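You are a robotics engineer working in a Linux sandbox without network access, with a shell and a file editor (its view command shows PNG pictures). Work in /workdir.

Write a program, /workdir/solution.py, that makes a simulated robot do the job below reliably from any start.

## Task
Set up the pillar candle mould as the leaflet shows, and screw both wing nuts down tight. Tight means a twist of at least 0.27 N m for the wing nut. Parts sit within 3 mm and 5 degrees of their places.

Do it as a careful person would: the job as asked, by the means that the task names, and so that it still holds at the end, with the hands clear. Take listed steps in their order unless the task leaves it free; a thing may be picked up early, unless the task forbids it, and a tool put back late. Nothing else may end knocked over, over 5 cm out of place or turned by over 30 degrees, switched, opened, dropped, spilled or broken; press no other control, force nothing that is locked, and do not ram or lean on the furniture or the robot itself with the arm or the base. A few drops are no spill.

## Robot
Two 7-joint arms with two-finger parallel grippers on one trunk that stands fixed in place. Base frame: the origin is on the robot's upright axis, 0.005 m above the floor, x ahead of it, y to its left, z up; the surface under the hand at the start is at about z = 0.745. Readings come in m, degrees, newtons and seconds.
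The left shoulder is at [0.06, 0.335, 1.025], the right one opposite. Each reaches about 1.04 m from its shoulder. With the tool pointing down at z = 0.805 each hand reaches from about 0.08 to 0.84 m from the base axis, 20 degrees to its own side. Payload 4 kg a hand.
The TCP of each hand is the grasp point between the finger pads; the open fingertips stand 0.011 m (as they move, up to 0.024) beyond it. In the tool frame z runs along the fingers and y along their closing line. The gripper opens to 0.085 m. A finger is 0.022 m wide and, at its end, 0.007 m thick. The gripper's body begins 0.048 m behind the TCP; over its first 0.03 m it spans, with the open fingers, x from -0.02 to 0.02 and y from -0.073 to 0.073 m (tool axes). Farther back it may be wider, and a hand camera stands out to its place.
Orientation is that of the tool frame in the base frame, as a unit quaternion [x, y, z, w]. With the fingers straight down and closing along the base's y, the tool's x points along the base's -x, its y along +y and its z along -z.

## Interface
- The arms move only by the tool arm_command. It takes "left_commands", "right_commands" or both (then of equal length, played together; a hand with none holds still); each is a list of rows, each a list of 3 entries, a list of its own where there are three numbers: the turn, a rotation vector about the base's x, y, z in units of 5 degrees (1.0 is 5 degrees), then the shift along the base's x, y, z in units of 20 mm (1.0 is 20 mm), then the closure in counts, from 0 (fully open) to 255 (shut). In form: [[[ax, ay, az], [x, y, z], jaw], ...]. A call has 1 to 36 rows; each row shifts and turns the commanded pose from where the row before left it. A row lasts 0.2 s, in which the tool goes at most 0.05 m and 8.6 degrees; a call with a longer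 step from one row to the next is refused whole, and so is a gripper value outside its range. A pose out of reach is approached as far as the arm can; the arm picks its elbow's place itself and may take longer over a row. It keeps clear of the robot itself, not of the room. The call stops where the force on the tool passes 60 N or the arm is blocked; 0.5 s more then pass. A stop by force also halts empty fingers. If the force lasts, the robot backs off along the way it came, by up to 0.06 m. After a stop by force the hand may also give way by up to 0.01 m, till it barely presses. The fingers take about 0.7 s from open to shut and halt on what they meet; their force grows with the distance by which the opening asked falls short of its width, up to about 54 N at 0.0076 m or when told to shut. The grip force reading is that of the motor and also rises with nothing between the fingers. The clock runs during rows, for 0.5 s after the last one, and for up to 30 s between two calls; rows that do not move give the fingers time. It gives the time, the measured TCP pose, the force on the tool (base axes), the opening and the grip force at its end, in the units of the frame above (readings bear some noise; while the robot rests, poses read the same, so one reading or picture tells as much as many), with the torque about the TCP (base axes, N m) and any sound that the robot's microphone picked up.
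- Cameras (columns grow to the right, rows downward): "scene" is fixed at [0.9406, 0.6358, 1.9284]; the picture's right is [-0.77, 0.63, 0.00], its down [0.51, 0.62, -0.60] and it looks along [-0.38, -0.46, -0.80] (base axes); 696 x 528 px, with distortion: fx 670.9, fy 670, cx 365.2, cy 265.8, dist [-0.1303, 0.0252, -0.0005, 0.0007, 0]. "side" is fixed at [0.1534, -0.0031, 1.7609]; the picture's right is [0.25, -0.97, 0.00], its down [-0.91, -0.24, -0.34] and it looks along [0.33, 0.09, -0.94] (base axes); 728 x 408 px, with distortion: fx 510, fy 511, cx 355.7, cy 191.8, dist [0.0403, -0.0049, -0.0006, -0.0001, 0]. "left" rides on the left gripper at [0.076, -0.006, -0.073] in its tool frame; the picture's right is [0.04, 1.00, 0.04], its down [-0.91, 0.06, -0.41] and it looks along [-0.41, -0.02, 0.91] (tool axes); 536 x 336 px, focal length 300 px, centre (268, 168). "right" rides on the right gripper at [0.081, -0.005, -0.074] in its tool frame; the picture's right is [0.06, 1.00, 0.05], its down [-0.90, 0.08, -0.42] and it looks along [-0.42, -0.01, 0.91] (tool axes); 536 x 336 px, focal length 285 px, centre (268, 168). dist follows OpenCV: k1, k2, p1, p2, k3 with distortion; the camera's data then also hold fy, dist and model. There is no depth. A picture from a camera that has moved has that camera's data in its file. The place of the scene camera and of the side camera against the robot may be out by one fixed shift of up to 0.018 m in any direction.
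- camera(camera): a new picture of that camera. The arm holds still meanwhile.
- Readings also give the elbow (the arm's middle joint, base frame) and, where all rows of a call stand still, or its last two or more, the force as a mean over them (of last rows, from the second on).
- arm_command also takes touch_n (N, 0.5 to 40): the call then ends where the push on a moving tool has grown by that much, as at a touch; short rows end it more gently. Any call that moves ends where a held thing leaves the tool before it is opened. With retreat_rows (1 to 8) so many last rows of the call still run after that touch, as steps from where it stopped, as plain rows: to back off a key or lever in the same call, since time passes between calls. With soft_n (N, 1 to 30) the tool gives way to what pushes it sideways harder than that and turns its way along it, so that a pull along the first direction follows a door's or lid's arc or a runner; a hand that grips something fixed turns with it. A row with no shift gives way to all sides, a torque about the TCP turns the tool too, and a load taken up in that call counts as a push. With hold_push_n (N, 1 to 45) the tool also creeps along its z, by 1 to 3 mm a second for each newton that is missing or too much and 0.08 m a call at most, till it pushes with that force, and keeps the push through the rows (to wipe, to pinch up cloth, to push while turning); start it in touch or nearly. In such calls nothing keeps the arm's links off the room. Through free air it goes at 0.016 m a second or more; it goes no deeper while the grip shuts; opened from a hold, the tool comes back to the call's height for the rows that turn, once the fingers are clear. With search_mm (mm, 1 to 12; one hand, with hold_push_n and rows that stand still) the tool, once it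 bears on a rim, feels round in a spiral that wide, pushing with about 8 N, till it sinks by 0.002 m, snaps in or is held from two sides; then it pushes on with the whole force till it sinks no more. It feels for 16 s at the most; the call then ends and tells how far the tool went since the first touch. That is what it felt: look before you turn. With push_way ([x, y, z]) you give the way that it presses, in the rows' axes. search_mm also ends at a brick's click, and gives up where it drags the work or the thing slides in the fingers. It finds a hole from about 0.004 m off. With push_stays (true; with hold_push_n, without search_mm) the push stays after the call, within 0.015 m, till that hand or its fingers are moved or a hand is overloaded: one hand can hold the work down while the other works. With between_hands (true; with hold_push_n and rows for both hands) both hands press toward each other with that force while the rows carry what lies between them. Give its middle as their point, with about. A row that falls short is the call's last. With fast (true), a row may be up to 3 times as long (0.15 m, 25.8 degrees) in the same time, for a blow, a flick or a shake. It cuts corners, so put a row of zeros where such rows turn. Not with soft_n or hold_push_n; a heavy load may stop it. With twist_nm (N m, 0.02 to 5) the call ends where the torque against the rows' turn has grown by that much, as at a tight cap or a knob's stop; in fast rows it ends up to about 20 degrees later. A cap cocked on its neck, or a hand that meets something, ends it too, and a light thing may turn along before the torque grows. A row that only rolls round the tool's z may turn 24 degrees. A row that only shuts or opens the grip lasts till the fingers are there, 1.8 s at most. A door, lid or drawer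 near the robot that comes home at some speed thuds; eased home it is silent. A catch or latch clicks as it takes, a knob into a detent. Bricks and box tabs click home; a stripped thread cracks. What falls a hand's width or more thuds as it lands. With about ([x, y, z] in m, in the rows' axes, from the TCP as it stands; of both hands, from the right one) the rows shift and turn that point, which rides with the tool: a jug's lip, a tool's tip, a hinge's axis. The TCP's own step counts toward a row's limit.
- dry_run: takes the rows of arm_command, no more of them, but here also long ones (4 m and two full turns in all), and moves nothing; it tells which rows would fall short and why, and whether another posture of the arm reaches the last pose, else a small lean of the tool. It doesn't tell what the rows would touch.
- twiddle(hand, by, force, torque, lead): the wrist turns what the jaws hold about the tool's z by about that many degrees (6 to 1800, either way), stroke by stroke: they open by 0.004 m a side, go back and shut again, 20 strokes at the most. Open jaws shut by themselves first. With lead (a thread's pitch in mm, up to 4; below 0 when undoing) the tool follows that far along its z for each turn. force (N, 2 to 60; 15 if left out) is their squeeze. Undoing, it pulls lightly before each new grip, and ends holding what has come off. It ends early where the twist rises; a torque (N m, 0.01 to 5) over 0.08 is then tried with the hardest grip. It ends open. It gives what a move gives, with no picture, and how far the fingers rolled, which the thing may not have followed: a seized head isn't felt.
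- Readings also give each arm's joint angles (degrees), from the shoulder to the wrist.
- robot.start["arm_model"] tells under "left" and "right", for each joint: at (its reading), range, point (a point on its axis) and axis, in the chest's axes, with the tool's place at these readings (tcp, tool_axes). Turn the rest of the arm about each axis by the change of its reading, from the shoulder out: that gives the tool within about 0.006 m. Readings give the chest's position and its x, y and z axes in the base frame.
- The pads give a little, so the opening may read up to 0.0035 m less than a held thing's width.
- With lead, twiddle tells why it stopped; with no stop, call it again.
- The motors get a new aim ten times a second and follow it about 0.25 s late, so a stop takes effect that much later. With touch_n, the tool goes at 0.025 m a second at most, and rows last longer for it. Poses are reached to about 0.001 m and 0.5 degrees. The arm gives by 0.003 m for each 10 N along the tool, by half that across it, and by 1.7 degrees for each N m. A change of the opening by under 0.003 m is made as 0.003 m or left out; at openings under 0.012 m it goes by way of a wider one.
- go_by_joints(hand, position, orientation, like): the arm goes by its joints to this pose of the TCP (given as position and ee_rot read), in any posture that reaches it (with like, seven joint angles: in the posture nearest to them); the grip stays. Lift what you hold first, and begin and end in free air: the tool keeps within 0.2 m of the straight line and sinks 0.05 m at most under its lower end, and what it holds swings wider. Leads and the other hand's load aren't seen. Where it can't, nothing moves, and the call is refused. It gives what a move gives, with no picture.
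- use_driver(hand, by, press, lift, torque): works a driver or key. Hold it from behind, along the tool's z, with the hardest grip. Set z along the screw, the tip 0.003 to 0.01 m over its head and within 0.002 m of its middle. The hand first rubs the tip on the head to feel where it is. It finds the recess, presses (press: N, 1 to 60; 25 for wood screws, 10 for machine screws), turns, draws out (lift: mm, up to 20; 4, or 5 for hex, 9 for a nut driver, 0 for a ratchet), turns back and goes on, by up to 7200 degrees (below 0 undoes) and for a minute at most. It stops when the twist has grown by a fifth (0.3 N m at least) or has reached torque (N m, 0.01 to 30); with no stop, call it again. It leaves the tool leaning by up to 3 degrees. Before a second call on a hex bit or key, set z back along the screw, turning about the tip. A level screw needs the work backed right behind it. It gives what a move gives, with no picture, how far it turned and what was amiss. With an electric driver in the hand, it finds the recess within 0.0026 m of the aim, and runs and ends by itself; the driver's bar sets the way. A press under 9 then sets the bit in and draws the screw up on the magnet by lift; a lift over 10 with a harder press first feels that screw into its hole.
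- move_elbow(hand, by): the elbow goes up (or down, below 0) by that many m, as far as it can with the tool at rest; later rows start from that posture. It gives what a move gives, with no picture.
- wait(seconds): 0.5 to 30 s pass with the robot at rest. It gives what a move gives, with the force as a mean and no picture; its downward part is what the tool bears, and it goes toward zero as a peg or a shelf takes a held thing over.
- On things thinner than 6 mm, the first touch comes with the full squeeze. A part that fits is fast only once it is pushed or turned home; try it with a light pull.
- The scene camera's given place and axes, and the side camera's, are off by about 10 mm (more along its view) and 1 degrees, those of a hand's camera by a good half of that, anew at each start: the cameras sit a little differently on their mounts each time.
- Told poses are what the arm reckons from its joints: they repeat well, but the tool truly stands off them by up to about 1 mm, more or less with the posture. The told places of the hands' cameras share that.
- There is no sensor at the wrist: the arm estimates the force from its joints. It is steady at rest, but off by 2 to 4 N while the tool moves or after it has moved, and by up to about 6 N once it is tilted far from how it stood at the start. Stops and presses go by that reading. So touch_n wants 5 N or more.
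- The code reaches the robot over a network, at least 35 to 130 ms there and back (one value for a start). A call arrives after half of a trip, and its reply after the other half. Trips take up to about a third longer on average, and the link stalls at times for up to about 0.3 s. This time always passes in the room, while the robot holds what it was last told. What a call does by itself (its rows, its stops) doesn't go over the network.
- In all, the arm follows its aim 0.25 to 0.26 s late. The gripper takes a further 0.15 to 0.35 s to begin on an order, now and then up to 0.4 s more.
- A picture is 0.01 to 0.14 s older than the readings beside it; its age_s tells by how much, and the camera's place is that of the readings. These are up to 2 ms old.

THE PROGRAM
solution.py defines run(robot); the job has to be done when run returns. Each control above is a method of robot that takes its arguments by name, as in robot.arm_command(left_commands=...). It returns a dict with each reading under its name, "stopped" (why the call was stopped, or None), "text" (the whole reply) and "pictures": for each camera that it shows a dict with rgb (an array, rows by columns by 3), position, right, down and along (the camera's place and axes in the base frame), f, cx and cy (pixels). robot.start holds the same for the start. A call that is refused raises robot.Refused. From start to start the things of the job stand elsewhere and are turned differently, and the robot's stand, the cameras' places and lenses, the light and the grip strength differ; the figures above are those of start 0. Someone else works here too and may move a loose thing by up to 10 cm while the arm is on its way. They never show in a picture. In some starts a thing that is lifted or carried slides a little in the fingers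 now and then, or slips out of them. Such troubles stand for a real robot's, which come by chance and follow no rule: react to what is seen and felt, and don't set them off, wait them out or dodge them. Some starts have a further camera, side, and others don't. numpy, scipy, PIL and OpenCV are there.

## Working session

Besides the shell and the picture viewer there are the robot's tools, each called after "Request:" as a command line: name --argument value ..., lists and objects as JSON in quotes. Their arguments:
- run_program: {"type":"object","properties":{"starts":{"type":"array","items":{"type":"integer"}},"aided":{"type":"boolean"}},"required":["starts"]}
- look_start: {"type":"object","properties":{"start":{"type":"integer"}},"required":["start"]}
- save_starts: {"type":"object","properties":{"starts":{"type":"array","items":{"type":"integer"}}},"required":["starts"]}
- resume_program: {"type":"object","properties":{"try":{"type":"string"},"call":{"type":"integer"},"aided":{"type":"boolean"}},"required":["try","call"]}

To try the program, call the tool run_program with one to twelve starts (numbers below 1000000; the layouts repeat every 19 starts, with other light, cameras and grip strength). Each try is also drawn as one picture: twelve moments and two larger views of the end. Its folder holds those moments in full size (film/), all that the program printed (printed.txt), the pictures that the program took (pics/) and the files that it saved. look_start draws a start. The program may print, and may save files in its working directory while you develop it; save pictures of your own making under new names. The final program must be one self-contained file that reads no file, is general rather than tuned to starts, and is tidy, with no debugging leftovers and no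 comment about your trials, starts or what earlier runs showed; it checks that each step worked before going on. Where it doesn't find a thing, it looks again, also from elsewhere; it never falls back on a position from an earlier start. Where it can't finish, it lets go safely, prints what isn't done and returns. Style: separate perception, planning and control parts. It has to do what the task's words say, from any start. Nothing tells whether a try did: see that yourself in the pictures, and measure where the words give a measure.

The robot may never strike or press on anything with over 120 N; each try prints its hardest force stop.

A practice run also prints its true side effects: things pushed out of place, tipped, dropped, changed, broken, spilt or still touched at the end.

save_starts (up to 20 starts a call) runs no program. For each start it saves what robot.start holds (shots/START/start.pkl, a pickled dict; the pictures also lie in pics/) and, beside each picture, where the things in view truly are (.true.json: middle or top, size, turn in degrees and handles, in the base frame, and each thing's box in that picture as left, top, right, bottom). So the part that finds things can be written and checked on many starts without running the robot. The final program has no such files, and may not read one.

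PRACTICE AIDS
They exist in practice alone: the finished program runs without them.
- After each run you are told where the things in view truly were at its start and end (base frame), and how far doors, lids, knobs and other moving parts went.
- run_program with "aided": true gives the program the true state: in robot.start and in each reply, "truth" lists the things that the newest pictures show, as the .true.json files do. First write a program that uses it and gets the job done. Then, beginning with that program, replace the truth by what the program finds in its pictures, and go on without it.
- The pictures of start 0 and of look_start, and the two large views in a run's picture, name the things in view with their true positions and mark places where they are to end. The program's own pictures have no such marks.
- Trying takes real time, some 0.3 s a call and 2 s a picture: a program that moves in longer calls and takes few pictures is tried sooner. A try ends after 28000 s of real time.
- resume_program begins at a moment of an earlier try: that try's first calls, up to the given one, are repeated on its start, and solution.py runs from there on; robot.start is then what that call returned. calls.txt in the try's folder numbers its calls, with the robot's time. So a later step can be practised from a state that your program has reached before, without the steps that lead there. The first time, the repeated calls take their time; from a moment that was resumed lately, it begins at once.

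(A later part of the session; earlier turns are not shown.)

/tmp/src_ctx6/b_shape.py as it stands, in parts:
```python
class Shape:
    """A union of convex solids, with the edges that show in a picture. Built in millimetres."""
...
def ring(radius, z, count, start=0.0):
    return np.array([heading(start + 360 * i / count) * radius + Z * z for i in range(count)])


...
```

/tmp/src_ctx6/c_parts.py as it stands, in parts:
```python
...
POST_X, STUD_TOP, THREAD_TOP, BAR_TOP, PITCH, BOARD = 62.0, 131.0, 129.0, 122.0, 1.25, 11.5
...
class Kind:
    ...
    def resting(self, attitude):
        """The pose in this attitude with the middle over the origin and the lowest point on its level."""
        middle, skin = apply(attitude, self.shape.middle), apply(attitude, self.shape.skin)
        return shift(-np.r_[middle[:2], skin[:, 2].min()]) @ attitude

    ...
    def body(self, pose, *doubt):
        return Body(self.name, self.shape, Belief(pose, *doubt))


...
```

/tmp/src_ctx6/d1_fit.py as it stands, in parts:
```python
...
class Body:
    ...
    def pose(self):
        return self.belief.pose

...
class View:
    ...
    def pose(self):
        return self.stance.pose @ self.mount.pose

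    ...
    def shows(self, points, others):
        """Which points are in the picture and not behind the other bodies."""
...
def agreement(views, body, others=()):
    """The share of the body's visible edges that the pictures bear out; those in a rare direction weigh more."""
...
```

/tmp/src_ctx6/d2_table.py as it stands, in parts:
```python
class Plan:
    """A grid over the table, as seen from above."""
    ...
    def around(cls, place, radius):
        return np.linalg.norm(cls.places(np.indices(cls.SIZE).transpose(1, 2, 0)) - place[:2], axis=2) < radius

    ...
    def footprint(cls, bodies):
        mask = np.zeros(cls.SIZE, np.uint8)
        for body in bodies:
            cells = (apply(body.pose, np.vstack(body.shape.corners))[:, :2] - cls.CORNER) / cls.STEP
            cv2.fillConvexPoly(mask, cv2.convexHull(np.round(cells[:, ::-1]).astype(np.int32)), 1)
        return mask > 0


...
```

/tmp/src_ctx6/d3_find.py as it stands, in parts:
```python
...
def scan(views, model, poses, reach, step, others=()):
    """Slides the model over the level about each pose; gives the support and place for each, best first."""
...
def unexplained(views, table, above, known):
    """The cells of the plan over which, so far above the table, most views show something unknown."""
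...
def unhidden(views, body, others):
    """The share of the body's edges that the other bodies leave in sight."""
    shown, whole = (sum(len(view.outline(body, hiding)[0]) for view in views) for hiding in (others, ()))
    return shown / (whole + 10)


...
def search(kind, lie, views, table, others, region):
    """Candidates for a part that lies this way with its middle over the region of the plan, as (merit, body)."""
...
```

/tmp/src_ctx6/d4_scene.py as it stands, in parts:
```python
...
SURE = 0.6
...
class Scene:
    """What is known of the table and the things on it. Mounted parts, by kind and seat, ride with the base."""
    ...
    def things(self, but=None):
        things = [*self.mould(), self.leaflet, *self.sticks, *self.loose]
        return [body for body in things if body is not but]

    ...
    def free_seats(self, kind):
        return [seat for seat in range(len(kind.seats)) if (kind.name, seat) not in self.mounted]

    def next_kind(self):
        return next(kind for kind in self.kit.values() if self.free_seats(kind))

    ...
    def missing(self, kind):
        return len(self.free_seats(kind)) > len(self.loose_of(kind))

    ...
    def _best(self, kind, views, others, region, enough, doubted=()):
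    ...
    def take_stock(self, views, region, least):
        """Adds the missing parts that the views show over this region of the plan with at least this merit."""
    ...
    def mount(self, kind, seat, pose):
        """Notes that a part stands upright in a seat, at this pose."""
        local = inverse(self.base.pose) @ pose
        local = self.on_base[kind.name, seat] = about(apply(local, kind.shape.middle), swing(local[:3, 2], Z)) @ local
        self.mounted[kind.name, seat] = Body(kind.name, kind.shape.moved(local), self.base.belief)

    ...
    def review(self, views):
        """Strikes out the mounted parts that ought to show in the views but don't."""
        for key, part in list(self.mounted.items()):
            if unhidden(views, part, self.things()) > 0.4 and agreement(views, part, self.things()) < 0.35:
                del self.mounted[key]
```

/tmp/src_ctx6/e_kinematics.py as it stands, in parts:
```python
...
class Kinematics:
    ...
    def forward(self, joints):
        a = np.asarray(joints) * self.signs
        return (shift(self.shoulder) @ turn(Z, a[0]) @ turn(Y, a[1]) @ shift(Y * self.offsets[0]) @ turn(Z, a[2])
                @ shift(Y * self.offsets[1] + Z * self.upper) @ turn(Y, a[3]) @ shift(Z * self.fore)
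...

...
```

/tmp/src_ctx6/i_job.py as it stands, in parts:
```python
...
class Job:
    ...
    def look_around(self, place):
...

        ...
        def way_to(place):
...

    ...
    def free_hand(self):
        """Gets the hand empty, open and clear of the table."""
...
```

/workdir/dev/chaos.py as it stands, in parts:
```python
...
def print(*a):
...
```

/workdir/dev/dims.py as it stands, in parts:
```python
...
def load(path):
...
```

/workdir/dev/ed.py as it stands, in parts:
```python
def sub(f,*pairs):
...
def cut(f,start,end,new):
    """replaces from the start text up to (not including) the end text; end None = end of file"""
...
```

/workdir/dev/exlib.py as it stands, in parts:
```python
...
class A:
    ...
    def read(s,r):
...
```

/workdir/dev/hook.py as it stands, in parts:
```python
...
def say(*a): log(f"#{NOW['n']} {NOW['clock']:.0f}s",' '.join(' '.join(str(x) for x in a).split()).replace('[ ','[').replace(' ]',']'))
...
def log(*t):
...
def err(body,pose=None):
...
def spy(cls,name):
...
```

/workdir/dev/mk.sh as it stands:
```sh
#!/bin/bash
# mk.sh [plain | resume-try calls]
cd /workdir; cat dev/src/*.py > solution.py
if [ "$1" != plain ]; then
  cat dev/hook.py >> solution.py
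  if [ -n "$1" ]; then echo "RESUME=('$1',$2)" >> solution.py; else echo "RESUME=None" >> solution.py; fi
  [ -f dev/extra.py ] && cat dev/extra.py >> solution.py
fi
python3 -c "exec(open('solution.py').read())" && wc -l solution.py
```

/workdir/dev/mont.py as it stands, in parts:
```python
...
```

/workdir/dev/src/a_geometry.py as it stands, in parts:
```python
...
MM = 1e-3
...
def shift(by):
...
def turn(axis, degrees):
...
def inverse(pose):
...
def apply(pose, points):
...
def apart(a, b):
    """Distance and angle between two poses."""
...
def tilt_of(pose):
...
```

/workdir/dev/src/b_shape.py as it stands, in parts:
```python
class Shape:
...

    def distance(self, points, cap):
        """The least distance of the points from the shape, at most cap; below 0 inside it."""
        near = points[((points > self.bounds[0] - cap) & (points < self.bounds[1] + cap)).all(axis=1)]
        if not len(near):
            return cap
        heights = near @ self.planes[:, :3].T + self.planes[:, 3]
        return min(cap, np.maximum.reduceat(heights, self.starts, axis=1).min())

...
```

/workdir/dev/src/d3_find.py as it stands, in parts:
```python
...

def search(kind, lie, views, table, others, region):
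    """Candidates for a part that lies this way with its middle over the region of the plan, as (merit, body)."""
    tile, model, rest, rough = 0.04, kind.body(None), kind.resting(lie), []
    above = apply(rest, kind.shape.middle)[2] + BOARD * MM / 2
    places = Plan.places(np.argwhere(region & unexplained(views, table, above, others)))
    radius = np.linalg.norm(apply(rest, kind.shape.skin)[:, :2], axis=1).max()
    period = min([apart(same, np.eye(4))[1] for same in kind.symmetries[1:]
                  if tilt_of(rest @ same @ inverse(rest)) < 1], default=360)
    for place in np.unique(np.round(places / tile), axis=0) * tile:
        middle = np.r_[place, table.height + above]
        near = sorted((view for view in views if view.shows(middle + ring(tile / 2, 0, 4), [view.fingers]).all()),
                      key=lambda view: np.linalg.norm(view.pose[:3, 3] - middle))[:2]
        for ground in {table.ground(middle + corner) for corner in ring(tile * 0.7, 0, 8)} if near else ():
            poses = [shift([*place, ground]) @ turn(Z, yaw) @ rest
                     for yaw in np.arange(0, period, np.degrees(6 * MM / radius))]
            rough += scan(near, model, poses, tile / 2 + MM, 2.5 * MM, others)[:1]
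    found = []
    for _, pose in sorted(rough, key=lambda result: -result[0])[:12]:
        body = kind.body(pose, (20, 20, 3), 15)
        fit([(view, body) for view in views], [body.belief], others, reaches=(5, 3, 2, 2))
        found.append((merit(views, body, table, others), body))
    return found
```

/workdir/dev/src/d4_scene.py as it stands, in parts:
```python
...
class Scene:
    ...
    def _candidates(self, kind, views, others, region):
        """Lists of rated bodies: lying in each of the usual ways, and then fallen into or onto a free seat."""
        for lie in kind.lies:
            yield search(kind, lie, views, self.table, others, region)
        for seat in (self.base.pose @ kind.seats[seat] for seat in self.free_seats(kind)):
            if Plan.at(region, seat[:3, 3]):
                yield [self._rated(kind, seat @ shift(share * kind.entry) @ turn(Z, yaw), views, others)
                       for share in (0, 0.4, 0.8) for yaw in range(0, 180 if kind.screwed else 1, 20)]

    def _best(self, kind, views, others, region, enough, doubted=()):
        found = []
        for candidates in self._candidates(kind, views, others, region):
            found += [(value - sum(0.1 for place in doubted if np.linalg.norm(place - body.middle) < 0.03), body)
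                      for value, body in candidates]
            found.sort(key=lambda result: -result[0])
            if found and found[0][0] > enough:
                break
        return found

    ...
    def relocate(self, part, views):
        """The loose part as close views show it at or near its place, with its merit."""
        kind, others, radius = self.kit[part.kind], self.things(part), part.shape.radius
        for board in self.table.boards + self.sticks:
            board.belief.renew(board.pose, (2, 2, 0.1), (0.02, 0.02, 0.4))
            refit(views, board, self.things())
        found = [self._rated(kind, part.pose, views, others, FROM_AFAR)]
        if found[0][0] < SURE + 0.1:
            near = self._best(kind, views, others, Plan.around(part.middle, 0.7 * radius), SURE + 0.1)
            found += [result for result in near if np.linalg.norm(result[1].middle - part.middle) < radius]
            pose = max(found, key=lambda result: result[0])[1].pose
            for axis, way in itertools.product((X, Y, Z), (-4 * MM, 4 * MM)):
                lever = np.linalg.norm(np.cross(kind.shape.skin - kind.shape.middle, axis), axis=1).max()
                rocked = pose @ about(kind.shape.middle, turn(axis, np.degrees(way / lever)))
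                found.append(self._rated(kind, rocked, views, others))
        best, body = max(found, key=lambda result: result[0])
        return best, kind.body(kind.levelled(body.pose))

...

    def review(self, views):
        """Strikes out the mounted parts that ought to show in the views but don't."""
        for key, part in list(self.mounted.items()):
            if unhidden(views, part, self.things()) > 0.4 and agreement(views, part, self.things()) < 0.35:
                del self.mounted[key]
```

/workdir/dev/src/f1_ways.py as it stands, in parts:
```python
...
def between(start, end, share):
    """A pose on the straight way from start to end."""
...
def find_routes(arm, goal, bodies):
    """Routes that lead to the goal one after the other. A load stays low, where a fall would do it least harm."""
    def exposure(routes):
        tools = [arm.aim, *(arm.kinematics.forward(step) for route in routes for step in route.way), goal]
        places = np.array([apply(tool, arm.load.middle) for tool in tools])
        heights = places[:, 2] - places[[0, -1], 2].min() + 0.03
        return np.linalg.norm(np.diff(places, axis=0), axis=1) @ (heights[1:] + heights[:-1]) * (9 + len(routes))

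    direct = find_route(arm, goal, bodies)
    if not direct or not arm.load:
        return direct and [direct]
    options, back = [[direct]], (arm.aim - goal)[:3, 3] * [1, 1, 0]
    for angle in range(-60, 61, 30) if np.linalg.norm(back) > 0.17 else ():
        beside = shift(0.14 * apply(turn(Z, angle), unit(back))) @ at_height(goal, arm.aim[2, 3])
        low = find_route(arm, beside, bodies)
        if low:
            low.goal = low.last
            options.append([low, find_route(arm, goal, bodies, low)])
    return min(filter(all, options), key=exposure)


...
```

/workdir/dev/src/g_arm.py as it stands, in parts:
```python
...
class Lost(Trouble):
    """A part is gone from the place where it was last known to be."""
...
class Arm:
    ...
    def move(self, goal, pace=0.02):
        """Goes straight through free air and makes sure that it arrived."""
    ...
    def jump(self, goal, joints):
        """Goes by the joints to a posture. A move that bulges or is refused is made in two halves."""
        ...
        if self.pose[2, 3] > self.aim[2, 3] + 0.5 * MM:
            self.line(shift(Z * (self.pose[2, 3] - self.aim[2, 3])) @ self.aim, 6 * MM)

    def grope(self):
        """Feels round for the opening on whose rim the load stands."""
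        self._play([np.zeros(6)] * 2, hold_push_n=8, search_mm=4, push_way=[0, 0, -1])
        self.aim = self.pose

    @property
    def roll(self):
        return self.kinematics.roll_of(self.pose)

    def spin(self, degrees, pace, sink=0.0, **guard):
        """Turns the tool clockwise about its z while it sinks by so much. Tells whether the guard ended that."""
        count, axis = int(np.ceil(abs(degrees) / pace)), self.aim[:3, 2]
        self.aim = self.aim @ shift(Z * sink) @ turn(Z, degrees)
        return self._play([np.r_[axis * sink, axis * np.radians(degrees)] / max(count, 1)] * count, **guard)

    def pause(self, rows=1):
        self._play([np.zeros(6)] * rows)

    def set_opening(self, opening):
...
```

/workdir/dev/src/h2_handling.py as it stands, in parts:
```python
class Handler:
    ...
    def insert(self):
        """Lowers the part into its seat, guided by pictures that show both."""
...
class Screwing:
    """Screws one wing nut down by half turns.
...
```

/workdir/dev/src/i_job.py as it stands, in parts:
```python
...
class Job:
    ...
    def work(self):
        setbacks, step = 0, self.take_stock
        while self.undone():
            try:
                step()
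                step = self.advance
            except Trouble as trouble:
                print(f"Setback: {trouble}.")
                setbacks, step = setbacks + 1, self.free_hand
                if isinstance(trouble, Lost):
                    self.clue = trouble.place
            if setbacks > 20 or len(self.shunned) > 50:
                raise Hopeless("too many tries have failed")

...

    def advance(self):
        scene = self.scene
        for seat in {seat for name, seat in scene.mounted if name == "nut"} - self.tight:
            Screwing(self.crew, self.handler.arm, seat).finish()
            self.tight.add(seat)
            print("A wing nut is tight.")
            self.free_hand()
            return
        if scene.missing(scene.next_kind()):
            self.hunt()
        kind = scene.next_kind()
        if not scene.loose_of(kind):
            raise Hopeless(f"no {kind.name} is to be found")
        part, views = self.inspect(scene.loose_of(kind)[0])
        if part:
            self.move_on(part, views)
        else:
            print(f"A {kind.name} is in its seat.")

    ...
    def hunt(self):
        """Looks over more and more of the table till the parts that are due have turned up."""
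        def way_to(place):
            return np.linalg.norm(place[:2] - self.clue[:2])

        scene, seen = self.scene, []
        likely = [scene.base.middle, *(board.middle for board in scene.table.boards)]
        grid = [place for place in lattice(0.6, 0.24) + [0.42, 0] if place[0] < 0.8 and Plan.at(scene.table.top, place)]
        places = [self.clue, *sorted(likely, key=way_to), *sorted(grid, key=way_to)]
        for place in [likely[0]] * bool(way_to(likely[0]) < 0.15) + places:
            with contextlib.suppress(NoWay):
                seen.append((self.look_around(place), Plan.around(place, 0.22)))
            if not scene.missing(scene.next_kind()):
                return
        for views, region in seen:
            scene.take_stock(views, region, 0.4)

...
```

```bash
cd /workdir; ls runs | sed 's/_.*//' | uniq -c | tr '\n' ' '; ls runs/*/tape.pkl | wc -l; cat > /tmp/wk.py <<'E'
import pickle,glob,numpy as np,re
for f in sorted(glob.glob('runs/02[3-6]*/tape.pkl')):
    d=pickle.load(open(f,'rb')); L=[l for l in open(f.replace('tape.pkl','ov/log.txt')) if l[0]=='#']
    for i,l in enumerate(L):
        m=re.search(r'relocate (\w+) ([\d.]+) \d moved \[(.*?)\]',l)
        if m and (np.linalg.norm(np.array(m.group(3).split(),float))>12 or float(m.group(2))<.42): print(f.split('/')[1],l.strip()[:110],'| prev:',' '.join(L[i-1].split()[:5]))
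        if 'confirm False' in l: print(f.split('/')[1],l.strip()[:110],L[i-2].split()[3])
names=set()
for t in d['start']['truth']: names.add(t['name'])
print(names)
E
python3 /tmp/wk.py | cut -c1-200
```

```text
      1 003       1 004       2 005       2 006       1 007       2 008       1 009       1 010       1 011       1 012       1 013       1 014       1 015       1 016       1 017       2 018       9 019       8 020       2 021       6 022       6 023       1 024      12 025      12 026      12 027 45
023_start21 #597 942s relocate nut 0.63 2 moved [-1.4 -17.8 -5.4] err [186. 142.2 -128.] t91/0 | prev: #590 926s relocate nut 0.56
023_start21 #609 967s relocate nut 0.39 3 moved [0.5 -1.6 10.] err [186.6 140.6 -118.1] t93/0 | prev: #604 960s relocate nut 0.45
023_start21 #614 979s relocate nut 0.38 4 moved [0.5 -1.3 9.7] err [186.6 140.9 -118.4] t93/0 | prev: #609 967s relocate nut 0.39
023_start21 #682 1121s relocate nut 0.42 3 moved [-0.1 17. 5.5] err [187.8 159.6 -121.4] t81/0 | prev: #677 1113s relocate nut 0.42
023_start21 #687 1133s relocate nut 0.42 4 moved [0.4 19.1 5.3] err [188.2 161.7 -121.6] t100/0 | prev: #682 1121s relocate nut 0.42
023_start21 #747 1267s relocate nut 0.40 2 moved [-5.4 -13.9 -0.7] err [183.1 145.9 -122.4] t127/0 | prev: #740 1251s relocate nut 0.47
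023_start21 #768 1310s relocate nut 0.63 2 moved [-0. -13.2 -0.7] err [186.1 142.9 -127.2] t90/0 | prev: #759 1292s relocate nut 0.53
023_start21 #780 1335s relocate nut 0.44 3 moved [1.8 16.2 5.9] err [187.9 159.1 -121.3] t80/0 | prev: #775 1328s relocate nut 0.46
023_start21 #789 1357s relocate nut 0.49 2 moved [-5. 18.7 -5.] err [182.9 177.7 -126.3] t78/0 | prev: #780 1335s relocate nut 0.44
023_start21 #792 1364s relocate nut 0.45 3 moved [-1.2 12.8 3.1] err [186.7 171.9 -118.2] t108/0 | prev: #789 1357s relocate nut 0.49
023_start37 #157 289s relocate band 0.39 2 moved [8.4 -10.7 -4.3] err [486.6 615.3 4.5] t88/14 | prev: #148 268s seat True half
023_start37 #160 294s relocate band 0.40 3 moved [6.4 -7.1 -2.4] err [484.6 619. 6.4] t83/14 | prev: #157 289s relocate band 0.39
023_start37 #163 300s relocate band 0.36 4 moved [4.4 -3. 4.5] err [482.6 623. 13.3] t89/14 | prev: #160 294s relocate band 0.40
023_start37 #175 326s relocate band 0.35 3 moved [-0.8 -11.3 -4.] err [481.7 611.7 9.3] t87/14 | prev: #171 316s relocate band 0.42
023_start37 #178 332s relocate band 0.37 4 moved [0.4 -3.5 3.6] err [483. 619.5 16.9] t84/14 | prev: #175 326s relocate band 0.35
023_start37 #185 345s relocate band 0.45 2 moved [3.1 -1.6 -12.1] err [486. 618. 4.8] t90/14 | prev: #178 332s relocate band 0.37
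023_start37 #189 354s relocate band 0.37 3 moved [11. -7.4 -8.7] err [493.9 612.1 8.3] t86/14 | prev: #185 345s relocate band 0.45
023_start37 #192 359s relocate band 0.38 4 moved [1.3 -0.3 0.] err [484.3 619.2 17.] t86/14 | prev: #189 354s relocate band 0.37
023_start37 #203 381s relocate band 0.38 3 moved [0.5 -8.1 -11.8] err [484.8 611.1 5.2] t87/14 | prev: #199 371s relocate band 0.44
023_start37 #206 387s relocate band 0.37 4 moved [0.2 -0.1 -0.3] err [484.5 619.1 16.7] t85/14 | prev: #203 381s relocate band 0.38
023_start37 #213 400s relocate band 0.44 2 moved [3.6 -1.3 -12.] err [488.2 617.8 4.7] t89/14 | prev: #206 387s relocate band 0.37
023_start37 #217 410s relocate band 0.37 3 moved [0.3 -8. -11.8] err [484.8 611. 4.9] t87/14 | prev: #213 400s relocate band 0.44
023_start37 #220 415s relocate band 0.38 4 moved [0.1 -0.3 0.2] err [484.6 618.8 16.9] t86/14 | prev: #217 410s relocate band 0.37
023_start37 #231 438s relocate band 0.37 3 moved [0.6 -7.3 -11.1] err [485.2 611.4 5.8] t87/14 | prev: #227 428s relocate band 0.44
023_start37 #234 443s relocate band 0.38 4 moved [-1.8 -0.3 0.8] err [482.8 618.5 17.8] t90/14 | prev: #231 438s relocate band 0.37
023_start37 #245 466s relocate band 0.38 3 moved [1.8 -3.7 -10.6] err [484.6 614.8 7.2] t82/14 | prev: #241 456s relocate band 0.43
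023_start37 #248 472s relocate band 0.37 4 moved [2.8 -9.1 -15.4] err [485.6 609.5 2.3] t84/14 | prev: #245 466s relocate band 0.38
023_start37 #254 481s relocate band 0.36 2 moved [-1. 5.9 6.4] err [484.6 615.3 8.7] t82/14 | prev: #248 472s relocate band 0.37
023_start37 #259 490s relocate band 0.37 3 moved [0.6 6.5 6.9] err [486.2 616. 9.2] t81/14 | prev: #254 481s relocate band 0.36
023_start37 #262 495s relocate band 0.38 4 moved [0.5 4.4 2.6] err [486.1 613.9 4.9] t80/14 | prev: #259 490s relocate band 0.37
023_start37 #271 517s relocate band 0.41 2 moved [-1.6 2.3 0.4] err [484.5 616.2 5.3] t75/14 | prev: #262 495s relocate band 0.38
023_start37 #276 536s relocate band 0.40 3 moved [-0.3 -3.4 -7.2] err [485.8 610.5 -2.3] t76/14 | prev: #271 517s relocate band 0.41
023_start37 #281 549s relocate band 0.40 4 moved [-0.3 -3.3 -6.9] err [485.8 610.6 -1.9] t76/14 | prev: #276 536s relocate band 0.40
023_start37 #288 559s relocate band 0.38 2 moved [-1.4 4.8 4.8] err [484.4 615.4 2.9] t72/14 | prev: #281 549s relocate band 0.40
023_start37 #293 568s relocate band 0.38 3 moved [-0.2 6.5 6.7] err [485.7 617.1 4.7] t71/14 | prev: #288 559s relocate band 0.38
023_start37 #298 587s relocate band 0.38 4 moved [0.9 3.8 4.3] err [486.7 614.4 2.4] t73/14 | prev: #293 568s relocate band 0.38
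023_start37 #313 630s relocate band 0.41 3 moved [-0.6 -3.6 -5.4] err [486.1 610.8 -3.] t76/14 | prev: #308 610s relocate band 0.43
023_start37 #325 653s relocate band 0.39 2 moved [0.6 4.9 6.5] err [486.6 616.3 4.4] t75/14 | prev: #318 643s relocate band 0.42
023_start37 #330 662s relocate band 0.41 3 moved [1. 2.8 4.3] err [486.9 614.2 2.2] t74/14 | prev: #325 653s relocate band 0.39
023_start37 #342 688s relocate band 0.40 2 moved [-0.8 -0.6 -0.3] err [487.2 612. 0.6] t75/14 | prev: #333 667s relocate band 0.43
023_start37 #353 727s relocate band 0.41 4 moved [-0.4 -2.1 -1.] err [487.6 610.6 -0.2] t72/14 | prev: #347 702s relocate band 0.42
023_start37 #414 884s relocate band 0.40 2 moved [-0.8 -1.7 -0.6] err [487.1 611.9 0.7] t74/14 | prev: #406 867s relocate band 0.42
023_start37 #532 1185s relocate band 0.41 3 moved [-0.2 0.2 0.1] err [487.1 610. -0.] t70/14 | prev: #527 1174s relocate band 0.44
023_start37 #537 1203s relocate band 0.41 4 moved [-0.3 -0.3 -0.3] err [487.1 609.5 -0.5] t70/14 | prev: #532 1185s relocate band 0.41
023_start37 #551 1232s relocate band 0.41 3 moved [-0.4 -0.5 -1.3] err [486.6 609. -1.8] t70/14 | prev: #546 1223s relocate band 0.43
025_start19 #497 821s relocate nut 0.00 2 moved [0. 0. 0.] err [-18. 51. -1.1] t0/0 | prev: #485 800s feel True [-0.2
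025_start25 #478 804s relocate half 0.72 2 moved [13. -0.8 -0.] err [0. -0.8 0.1] t0/0 | prev: #466 792s feel True [0.4
025_start25 #526 886s relocate half 0.29 2 moved [-0.7 1.4 -1.8] err [-0.7 -2.6 -1.6] t4/0 | prev: #514 873s feel True [-0.3
025_start25 #854 1417s relocate half 0.66 2 moved [13.9 1.2 -0.] err [-0.1 -0.8 0.1] t0/0 | prev: #842 1406s feel True [0.1
025_start25 #1159 1898s relocate half 0.22 2 moved [2.8 -0.8 3.5] err [-11.2 -2.8 3.7] t3/0 | prev: #1147 1886s feel True [0.6
025_start25 #1162 1902s relocate half 0.67 3 moved [14.5 2. 0.1] err [0.5 -0. 0.3] t0/0 | prev: #1159 1898s relocate half 0.22
025_start25 #1918 3206s relocate half 0.61 2 moved [-10.4 14. -0.1] err [-0.4 0. 0.] t0/0 | prev: #1908 3195s feel True [0.
025_start25 #2211 3697s relocate half 0.69 2 moved [-13.9 -2.4 0.] err [0.1 -0.4 0.2] t0/0 | prev: #2199 3685s feel True [0.9
025_start28 #221 370s relocate half 0.00 2 moved [-0.1 2.7 0.2] err [-125.1 -126.3 42.1] t7/100 | prev: #215 364s !! heard:thud
025_start28 #240 400s relocate half 0.76 2 moved [-6.7 -15.4 3.1] err [-1.1 -0.4 -2.8] t99/100 | prev: #234 389s stock ['half [658.5
025_start28 #369 603s relocate half 0.09 2 moved [-7. 5.1 23.3] err [59. -53.9 23.8] t76/90 | prev: #359 592s feel False [0.2
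025_start29 #236 390s relocate nut 0.41 2 moved [-1.8 -1.9 0.2] err [-4.6 -2.1 3.8] t108/140 | prev: #229 380s seat True bar
025_start30 #190 328s relocate band 0.29 2 moved [-1.1 0.3 -6.8] err [-0.8 -0.5 -7.2] t7/0 | prev: #190 328s seat False band
025_start30 #206 354s confirm False 0.07 [0. 0. 0.] err [29.6 7.4 1.] t5/26 bar
025_start30 #215 366s relocate bar 0.60 2 moved [-18. 5.6 1.8] err [11.7 13. 2.8] t15/26 | prev: #206 354s pick w29.6 [0.2
025_start30 #232 390s relocate bar 0.71 2 moved [-7.4 0.8 -9.6] err [9.1 12.4 -3.1] t0/0 | prev: #226 382s pick w85.1 [-1.2
025_start33 #500 772s relocate nut 0.00 2 moved [0. 0. 0.] err [-95. 27. 1.1] t97/97 | prev: #488 754s feel True [-0.
026_start42 #484 762s relocate nut 0.00 2 moved [0. 0. 0.] err [-26. -86. -1.2] t0/0 | prev: #471 744s feel True [-0.1
026_start64 #680 1092s relocate nut 0.34 2 moved [11.8 -10.6 3.1] err [-5.2 -0.6 0.3] t148/180 | prev: #670 1081s feel True [-0.5
026_start64 #683 1097s relocate nut 0.26 3 moved [13.9 -10.9 2.7] err [-3.1 -0.9 -0.1] t74/180 | prev: #680 1092s relocate nut 0.34
026_start64 #686 1103s relocate nut 0.24 4 moved [13.5 -11.2 2.8] err [-3.5 -1.2 0.] t71/180 | prev: #683 1097s relocate nut 0.26
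{'wick pin', 'mould clamp board', 'mould base', 'mould leaflet', 'clamp band', 'wing nut', 'mould half board', 'top bar', 'mould half'}
```

```bash
cd /workdir/dev; cat > /tmp/e.py <<'E'
from ed import *
sub('f1','for angle in range(-60, 61, 30) if np.linalg.norm(back) > 0.17 else ():','for angle in range(-80, 81, 20) if np.linalg.norm(back) > 0.16 else ():')
cut('d3','def search(','    found = []\n    for _, pose in sorted(rough','''def search(kind, lie, views, table, others, region, ledges=()):
    """Candidates for a part that lies this way with its middle over the region of the plan, as (merit, body).

    With ledges, which are heights, it is sought on the mould's base rather than on the table or a board.
    """
    tile, model, rest, rough = 0.04, kind.body(None), kind.resting(lie), []
    known = [body for body in others if not (ledges and body.kind == "base")]
    above = apply(rest, kind.shape.middle)[2] + BOARD * MM / 2
    places = Plan.places(np.argwhere(region & unexplained(views, table, above, known)))
    radius = np.linalg.norm(apply(rest, kind.shape.skin)[:, :2], axis=1).max()
    period = min([apart(same, np.eye(4))[1] for same in kind.symmetries[1:]
                  if tilt_of(rest @ same @ inverse(rest)) < 1], default=360)
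    for place in np.unique(np.round(places / tile), axis=0) * tile:
        middle = np.r_[place, table.height + above]
        near = sorted((view for view in views if view.shows(middle + ring(tile / 2, 0, 4), [view.fingers]).all()),
                      key=lambda view: np.linalg.norm(view.pose[:3, 3] - middle))[:2]
        grounds = ledges or {table.ground(middle + corner) for corner in ring(tile * 0.7, 0, 8)}
        for ground in grounds if near else ():
            poses = [shift([*place, ground]) @ turn(Z, yaw) @ rest
                     for yaw in np.arange(0, period, np.degrees(6 * MM / radius))]
            rough += scan(near, model, poses, tile / 2 + MM, 2.5 * MM, known)[:1]
''')
sub('d4','''"""Lists of rated bodies: lying in each of the usual ways, and then fallen into or onto a free seat."""''',
 '''"""Lists of rated bodies: lying in each of the usual ways, then fallen onto a free seat or the base."""''',
 '''                       for share in (0, 0.4, 0.8) for yaw in range(0, 180 if kind.screwed else 1, 20)]
''','''                       for share in (0, 0.4, 0.8) for yaw in range(0, 180 if kind.screwed else 1, 20)]
        by_the_base = region & ndimage.binary_dilation(Plan.footprint([self.base]), iterations=10)
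        ledges = [self.table.height + height * MM for height in (3, 12, 20)]
        for lie in kind.lies if by_the_base.any() else ():
            yield search(kind, lie, views, self.table, others, by_the_base, ledges)
''')
cut('d4','    def review(',None,'''    def review(self, views):
        """Counts those mounted parts as loose again that ought to show in their seats but don't."""
        for key, part in list(self.mounted.items()):
            kind, others = self.kit[part.kind], self.things()
            if not kind.screwed and unhidden(views, part, others) > 0.4 and agreement(views, part, others) < 0.45:
                del self.mounted[key]
                self.loose.insert(0, kind.body(self.base.pose @ self.on_base[key]))


''')
E
PYTHONPATH=. python3 /tmp/e.py; cd ..; for s in 60 67 70 62; do echo == $s; grep -n "CHAOS\|Setback\|Giving\|stock\|seat " runs/027_start$s/ov/log.txt | tail -n 28 | cut -c1-150 | grep -v "stock \[\]" | tail -5; done
```

```text
== 60
123:Giving up: no pin is to be found.
== 67
72:Giving up: no pin is to be found.
== 70
72:Setback: test drop band.
99:Giving up: no band is to be found.
== 62
325:#1259 1830s stock ['pin [504.1 249.] t102']
338:Setback: the pin is not where it was thought to be.
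```

```bash
cd /workdir; cat > /tmp/p_base.py <<'E'
import glob as _g, types as _t
NEW=_t.ModuleType('new'); sys.modules['new']=NEW
exec(''.join(open(f).read() for f in sorted(_g.glob('/workdir/dev/src/*.py'))),NEW.__dict__)
@spy(Job,'look_around')
def _(old,s,place):
    views=old(s,place); sc=s.scene
    if np.linalg.norm(place[:2]-sc.base.middle[:2])<.02:
        k=sc.next_kind(); builtins.print('at base',NOW['n'],k.name,sc.missing(k))
        if sc.missing(k):
            n=NEW.Scene.__new__(NEW.Scene); n.__dict__=sc.__dict__
            for kk in sc.kit.values():
                t0=time.process_time(); F=n._best(kk,views,sc.things(),Plan.around(place,.22),SURE)
                builtins.print(' ',kk.name,f'{time.process_time()-t0:.0f}s',[f'{m:.2f} a{agreement(views,b,sc.things()):.2f} '+err(b) for m,b in F[:3]],flush=True)
            cv2.imwrite(f'/workdir/view/b{sys.argv[1][-2:]}.png',np.hstack([v.rgb for v in views])[...,::-1])
            raise End
    return views
E
export OMP_NUM_THREADS=1 OPENBLAS_NUM_THREADS=1; (python3 dev/replay.py 027_start60 /tmp/p_base.py > /tmp/a.txt 2>&1 &  python3 dev/replay.py 027_start67 /tmp/p_base.py > /tmp/b.txt 2>&1; wait; python3 dev/replay.py 027_start70 /tmp/p_base.py > /tmp/c.txt 2>&1); cat /tmp/a.txt /tmp/b.txt /tmp/c.txt; python3 dev/mont.py view/bb.png 1 1 view/b60.png view/b67.png view/b70.png
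```

```text
at base 80 pin True
  pin 1s ['0.87 a0.92 err [ 0.2 -0.4  0.1] t1/0', '0.87 a0.92 err [ 0.2 -0.4  0.1] t1/0', '0.85 a0.93 err [ 0.3 -0.3 -0.3] t1/0']
  half 10s ['0.39 a0.46 err [-32.2 -14.7 -25.8] t90/0', '0.32 a0.36 err [  64.3 -189.    -0.9] t0/0', '0.29 a0.36 err [  77.8 -212.2   -0.9] t2/0']
  band 3s ['0.44 a0.62 err [ 92.3 372.   15.5] t92/0', '0.42 a0.59 err [-0.7  0.1 -0. ] t1/0', '0.41 a0.46 err [17.5 12.4 18.2] t96/0']
  bar 3s ['0.35 a0.48 err [  7.1 259.6  -0.3] t91/0', '0.35 a0.33 err [-67.8 453.1  -4.5] t72/0', '0.29 a0.41 err [  5.3 253.6  -1.5] t91/0']
  nut 8s ['0.54 a0.47 err [-94.1 115.    4.5] t164/114', '0.50 a0.52 err [-98.5 133.4   4.3] t86/114', '0.45 a0.39 err [-94.4 107.3   3. ] t135/114']
at base 79 pin True
  pin 3s ['0.73 a0.81 err [ 0.  -0.7 -1.7] t101/100', '0.73 a0.82 err [ 2.8 -2.4  6.4] t97/100', '0.60 a0.65 err [5.2 2.  9.7] t104/100']
  half 14s ['0.37 a0.47 err [ -39.6 -230.3  -17.8] t85/0', '0.34 a0.44 err [ -39.5 -233.   -13.2] t88/0', '0.33 a0.39 err [-140.9 -395.1  -35.2] t90/0']
  band 4s ['0.51 a0.73 err [0.1 0.7 1.6] t2/0', '0.34 a0.48 err [ 50.6 195.2  13.3] t5/0', '0.33 a0.32 err [ 1.5  5.  12.5] t92/0']
  bar 4s ['0.40 a0.53 err [ -9.8 285.5  10.3] t99/6', '0.40 a0.53 err [-10.9 286.1   5.9] t99/6', '0.40 a0.53 err [-10.9 286.1   5.9] t99/6']
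  nut 10s ['0.50 a0.47 err [-113.8  294.1    9.2] t167/140', '0.45 a0.40 err [-117.9  297.6   -0.3] t175/140', '0.43 a0.47 err [-99.7 288.5   6.6] t88/140']
at base 140 half False
at base 338 band True
  pin 3s ['0.36 a0.38 err [ 49.  117.1 -46.9] t106/0', '0.30 a0.41 err [ 25.8 -15.4   4.2] t3/0', '0.30 a0.31 err [  30.8 -113.6  -53.4] t100/0']
  half 11s ['0.48 a0.51 err [ 13.3   2.6 -21.2] t88/0', '0.47 a0.48 err [ 12.5   3.  -16.5] t90/0', '0.47 a0.48 err [ 17.4   2.  -21.6] t87/0']
  band 3s ['0.60 a0.70 err [4.2 4.4 3.6] t83/92', '0.57 a0.65 err [18.   9.2 -4.2] t90/92', '0.50 a0.61 err [-1.2 -1.4 -4.9] t88/92']
  bar 3s ['0.44 a0.41 err [109.8 138.7 -11.1] t90/0', '0.43 a0.39 err [107.2 102.1 -11.1] t90/0', '0.32 a0.43 err [-38.2 193.   -1.6] t92/0']
  nut 8s ['0.36 a0.38 err [202.6 217.5   3.4] t18/114', '0.34 a0.49 err [152.7 118.9   3.3] t88/114', '0.34 a0.49 err [164.6 128.    2.2] t82/114']
```

View /workdir/view/bb.png

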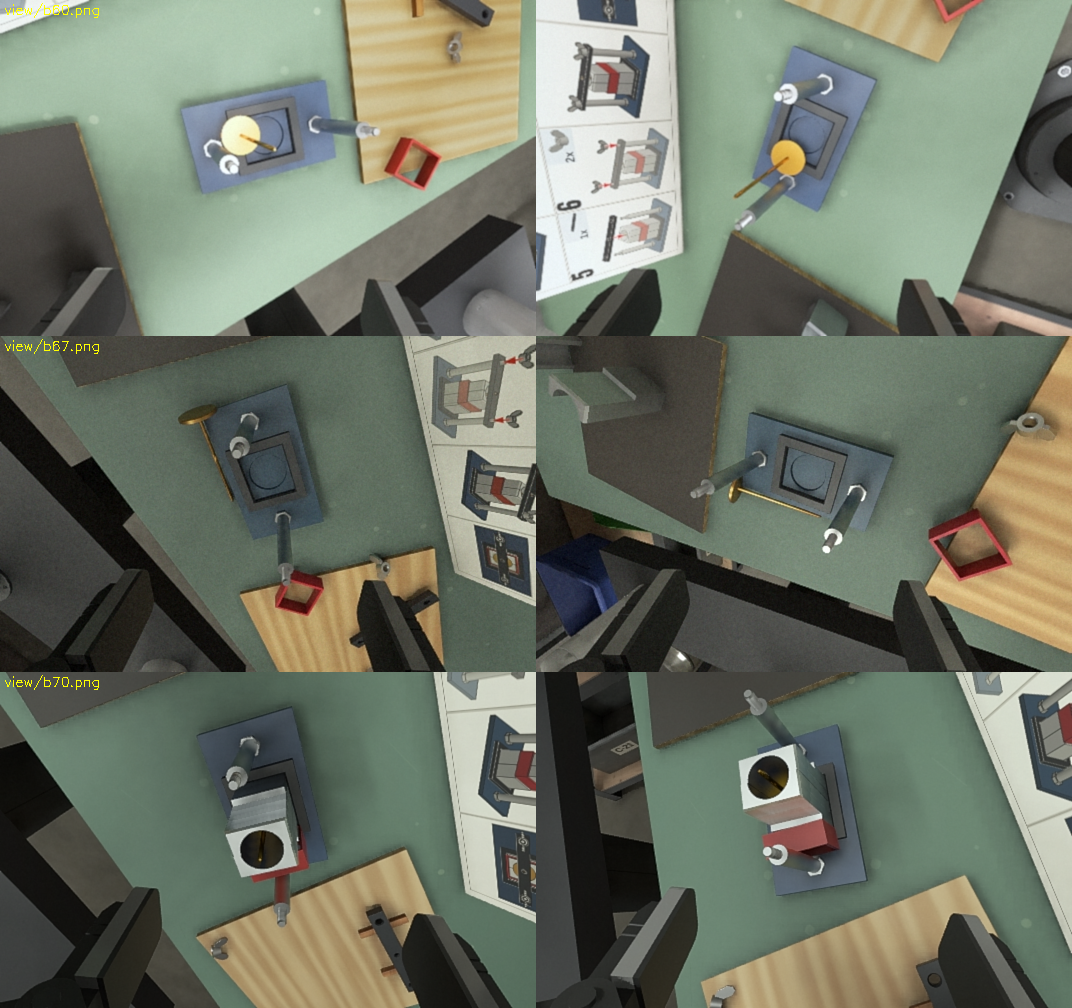

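```bash
cd /workdir/dev; cat > /tmp/e.py <<'E'
from ed import *
sub('b_','''    def distance(self, points, cap):''','''    @property
    def heart(self):
        """The point about which the sharp edges gather."""
        return self.points.mean(axis=0)

    def distance(self, points, cap):''')
sub('d3','''with its middle over the region''','''with its heart over the region''',
'''    tile, model, rest, rough = 0.04, kind.body(None), kind.resting(lie), []
''','''    tile, model, heart, rough = 0.04, kind.body(None), apply(kind.resting(lie), kind.shape.heart), []
    rest, above = shift(-heart * [1, 1, 0]) @ kind.resting(lie), heart[2] + BOARD * MM / 2
''','''    above = apply(rest, kind.shape.middle)[2] + BOARD * MM / 2
''','')
sub('d4','''            near = self._best(kind, views, others, Plan.around(part.middle, 0.7 * radius), SURE + 0.1)
''','''            region = Plan.around(apply(part.pose, part.shape.heart), 0.7 * radius)
            near = self._best(kind, views, others, region, SURE + 0.1)
''')
E
PYTHONPATH=. python3 /tmp/e.py; cd ..; cat > /tmp/p_stock.py <<'E'
import glob as _g, types as _t
NEW=_t.ModuleType('new'); sys.modules['new']=NEW
exec(''.join(open(f).read() for f in sorted(_g.glob('/workdir/dev/src/*.py'))),NEW.__dict__)
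Shape.heart=NEW.Shape.heart
print=lambda *a:None
@spy(Scene,'take_stock')
def _(old,s,views,region,least):
    n=NEW.Scene.__new__(NEW.Scene); n.__dict__=dict(s.__dict__); n.loose=list(s.loose); k=len(s.loose)
    t0=time.process_time(); n.take_stock(views,region,least); t1=time.process_time(); old(s,views,region,least); t2=time.process_time()
    A,B=s.loose[k:],n.loose[k:]
    def only(A,B): return [a.kind+' '+err(a) for a in A if not any(a.kind==b.kind and np.linalg.norm(a.middle-b.middle)<.006 for b in B)]
    builtins.print(sys.argv[1],NOW['n'],len(A),len(B),f'{t2-t1:.0f}s {t1-t0:.0f}s','OLD'*bool(only(A,B)),*only(A,B),'NEW'*bool(only(B,A)),*only(B,A),flush=True)
    if NOW['n']>int(os.environ.get('UPTO',40)): raise End
E
export OMP_NUM_THREADS=1 OPENBLAS_NUM_THREADS=1; ls runs | grep "^02[67]" | xargs -P2 -I{} python3 dev/replay.py {} /tmp/p_stock.py 2>&1 | cut -c1-220
```

```text
026_start39 50 7 7 7s 8s  
026_start40 52 7 7 8s 8s  
026_start43 55 7 7 8s 9s  
026_start42 50 6 6 12s 18s  
026_start44 50 6 6 11s 14s  
026_start47 57 7 7 10s 13s  
026_start50 52 7 7 9s 9s  
026_start49 50 6 6 16s 27s  
026_start53 50 7 7 9s 9s  
026_start54 54 7 7 9s 9s  
026_start55 50 7 7 9s 9s  
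027_start57 54 7 7 8s 9s  
026_start64 50 7 7 18s 20s  
027_start58 50 7 7 8s 9s  
027_start59 50 7 7 9s 9s  
027_start60 52 7 7 9s 10s  
027_start62 54 7 7 10s 10s  
027_start65 50 7 7 10s 10s  
027_start69 50 7 7 9s 10s  
027_start67 50 7 7 18s 26s  
027_start71 50 7 7 10s 11s  
027_start70 51 7 7 19s 32s  
027_start73 50 7 7 10s 10s  
027_start75 50 7 7 9s 13s  
```

```bash
cd /workdir/dev; cat > /tmp/e.py <<'E'
from ed import *
sub('i_','''                setbacks, step = setbacks + 1, self.free_hand
                if isinstance(trouble, Lost):
                    self.clue = trouble.place
''','''                setbacks, step = setbacks + 1, self.recover
                self.clue = trouble.place if isinstance(trouble, Lost) else self.scene.base.middle
''','''    def advance(self):''','''    def recover(self):
        """Empties the hand and, after a setback near the mould, checks what has been mounted."""
        self.free_hand()
        if np.linalg.norm((self.clue - self.scene.base.middle)[:2]) < 0.15:
            with contextlib.suppress(NoWay):
                self.look_around(self.scene.base.middle)

    def advance(self):''','''        places = [self.clue, *sorted(likely, key=way_to), *sorted(grid, key=way_to)]
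        for place in [likely[0]] * bool(way_to(likely[0]) < 0.15) + places:
''','''        for place in [self.clue, *sorted(likely, key=way_to), *sorted(grid, key=way_to)]:
''')
E
PYTHONPATH=. python3 /tmp/e.py; cat > chaos.py <<'E'
DROPPED={}; RNG=[]; LEFT=[9]
@spy(Handler,'pick')
def _(old,s,views):
    old(s,views); k=s.kind.name
    if not RNG: RNG.append(np.random.default_rng(int(s.arm.robot.start['pictures']['left']['rgb'].sum())))
    LEFT[0]=RNG[0].uniform(.03,.33) if DROPPED.get(k,0)<(2 if k in('half','nut') else 1) else 9
@spy(Arm,'follow')
def _(old,s,route):
    if s.load:
        P=np.array([s.aim[:3,3]]+[s.kinematics.forward(q)[:3,3] for q in route.way]); S=np.linalg.norm(np.diff(P,axis=0),axis=1).cumsum()
        if S[-1]>LEFT[0]:
            k=s.load.kind; DROPPED[k]=DROPPED.get(k,0)+1
            if S[0]>LEFT[0]: s.move(between(s.aim,route.first,LEFT[0]/S[0]),0.012)
            else:
                if route.first is not s.aim: s.move(route.first,0.012)
                q=route.way[(S>LEFT[0]).argmax()]; s.jump(s.kinematics.forward(q),q)
            say('CHAOS',k,apply(s.pose@s.load.pose,s.load.shape.skin).min(0)/MM)
            s.load=None; s.set_opening(s.width+0.008); s.pause(3)
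            raise Lost('test drop '+k,s.pose[:3,3])
        LEFT[0]-=S[-1]
        if route.last is not route.goal: LEFT[0]=9
    old(s,route)
Screwing.finish=lambda s:None
_print=print
def print(*a):
    t=' '.join(map(str,a))
    log(t) if 'test drop' in t or 'is tight' in t else _print(*a)
E
cd ..; dev/mk.sh; export OMP_NUM_THREADS=1 OPENBLAS_NUM_THREADS=1; python3 dev/smoke.py 026_start42; tail -5 /tmp/ov/log.txt | cut -c1-200
```

```text
2391 solution.py
#82 Setback: the arm fell short of its aim.
end 85 tape diverges at 85: camera arm_command
#72 134s plan left w4.1 lean 0>0 seat 0 to [464.4 -14.8 764.7] t0 0s
#78 142s confirm True 0.91 [0.2 0.5 0.] err [0.3 -0.2 0.6] t0/0
#81 146s pick w4.1 [-0.5 0.3 0.4]
Setback: the arm fell short of its aim.
#84 158s feel False [-78.1 -389.1 19.5] f [-0.6 1.6 0.2]
```

Request:
resume_program --try "027_start73" --call 397 --aided true

```text
start 73: the program ran to its end; ended at 739 s after 68 calls; force stops 0; side effects: mould half was dropped, not set down; mould half was dropped, not set down; picture: runs/028_start73/film.png
truly, at the start (base frame, m): mould base middle [0.591, -0.095, 0.808], turned 166.0 degrees; wick pin middle [0.772, 0.284, 0.813], turned 131.0 degrees; mould half middle [0.763, 0.098, 0.804], turned 169.0 degrees; mould half middle [0.654, 0.142, 0.804], turned 157.0 degrees; clamp band middle [0.518, -0.292, 0.764], turned -142.0 degrees; top bar middle [0.708, -0.322, 0.766], turned 95.0 degrees; wing nut middle [0.626, -0.395, 0.76], turned 115.0 degrees; wing nut middle [0.666, -0.397, 0.759], turned -111.0 degrees; mould clamp board middle [0.635, -0.335, 0.752], turned -90.0 degrees; mould half board middle [0.663, 0.192, 0.749], turned -97.0 degrees
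truly, at the end (base frame, m): mould base middle [0.591, -0.095, 0.808], turned 165.0 degrees; wick pin middle [0.591, -0.095, 0.809], turned 117.0 degrees; mould half middle [0.701, 0.146, 0.804], turned -120.0 degrees; mould half middle [0.589, -0.095, 0.804], turned -13.0 degrees; clamp band middle [0.518, -0.292, 0.764], turned -142.0 degrees; top bar middle [0.708, -0.322, 0.766], turned 95.0 degrees; wing nut middle [0.626, -0.395, 0.76], turned 115.0 degrees; wing nut middle [0.666, -0.397, 0.759], turned -111.0 degrees
#68 Giving up: the mould's base is not to be seen.
#68 Not done: the whole job.
```

```bash
cd /workdir/dev; cp chaos.py extra.py; cat >> extra.py <<'E'
SH={}
@spy(Handler,'insert')
def _(old,s):
    if s.kind.name=='half' and 'done' not in SH and len(s.scene.free_seats(s.kind))==2 and SH.setdefault('on',RNG[0].random()<.3):
        s.target.pose=s.target.pose@shift(-X*RNG[0].uniform(5,14)*MM); old(s); SH['done']=SH['fake']=s.target.seat; say('CHAOS shifted half')
    else: old(s)
@spy(Scene,'check_seat')
def _(old,s,part,views):
    if 'fake' in SH:
        seat=SH.pop('fake'); k=s.kit['half']; s.loose.remove(part); s.mount(k,seat,s.base.pose@k.seats[seat]); return True
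    return old(s,part,views)
E
cd ..; dev/mk.sh; rm -rf runs/00[3-9]* runs/01* runs/020* runs/021* runs/022*
```

```text
2429 solution.py
```

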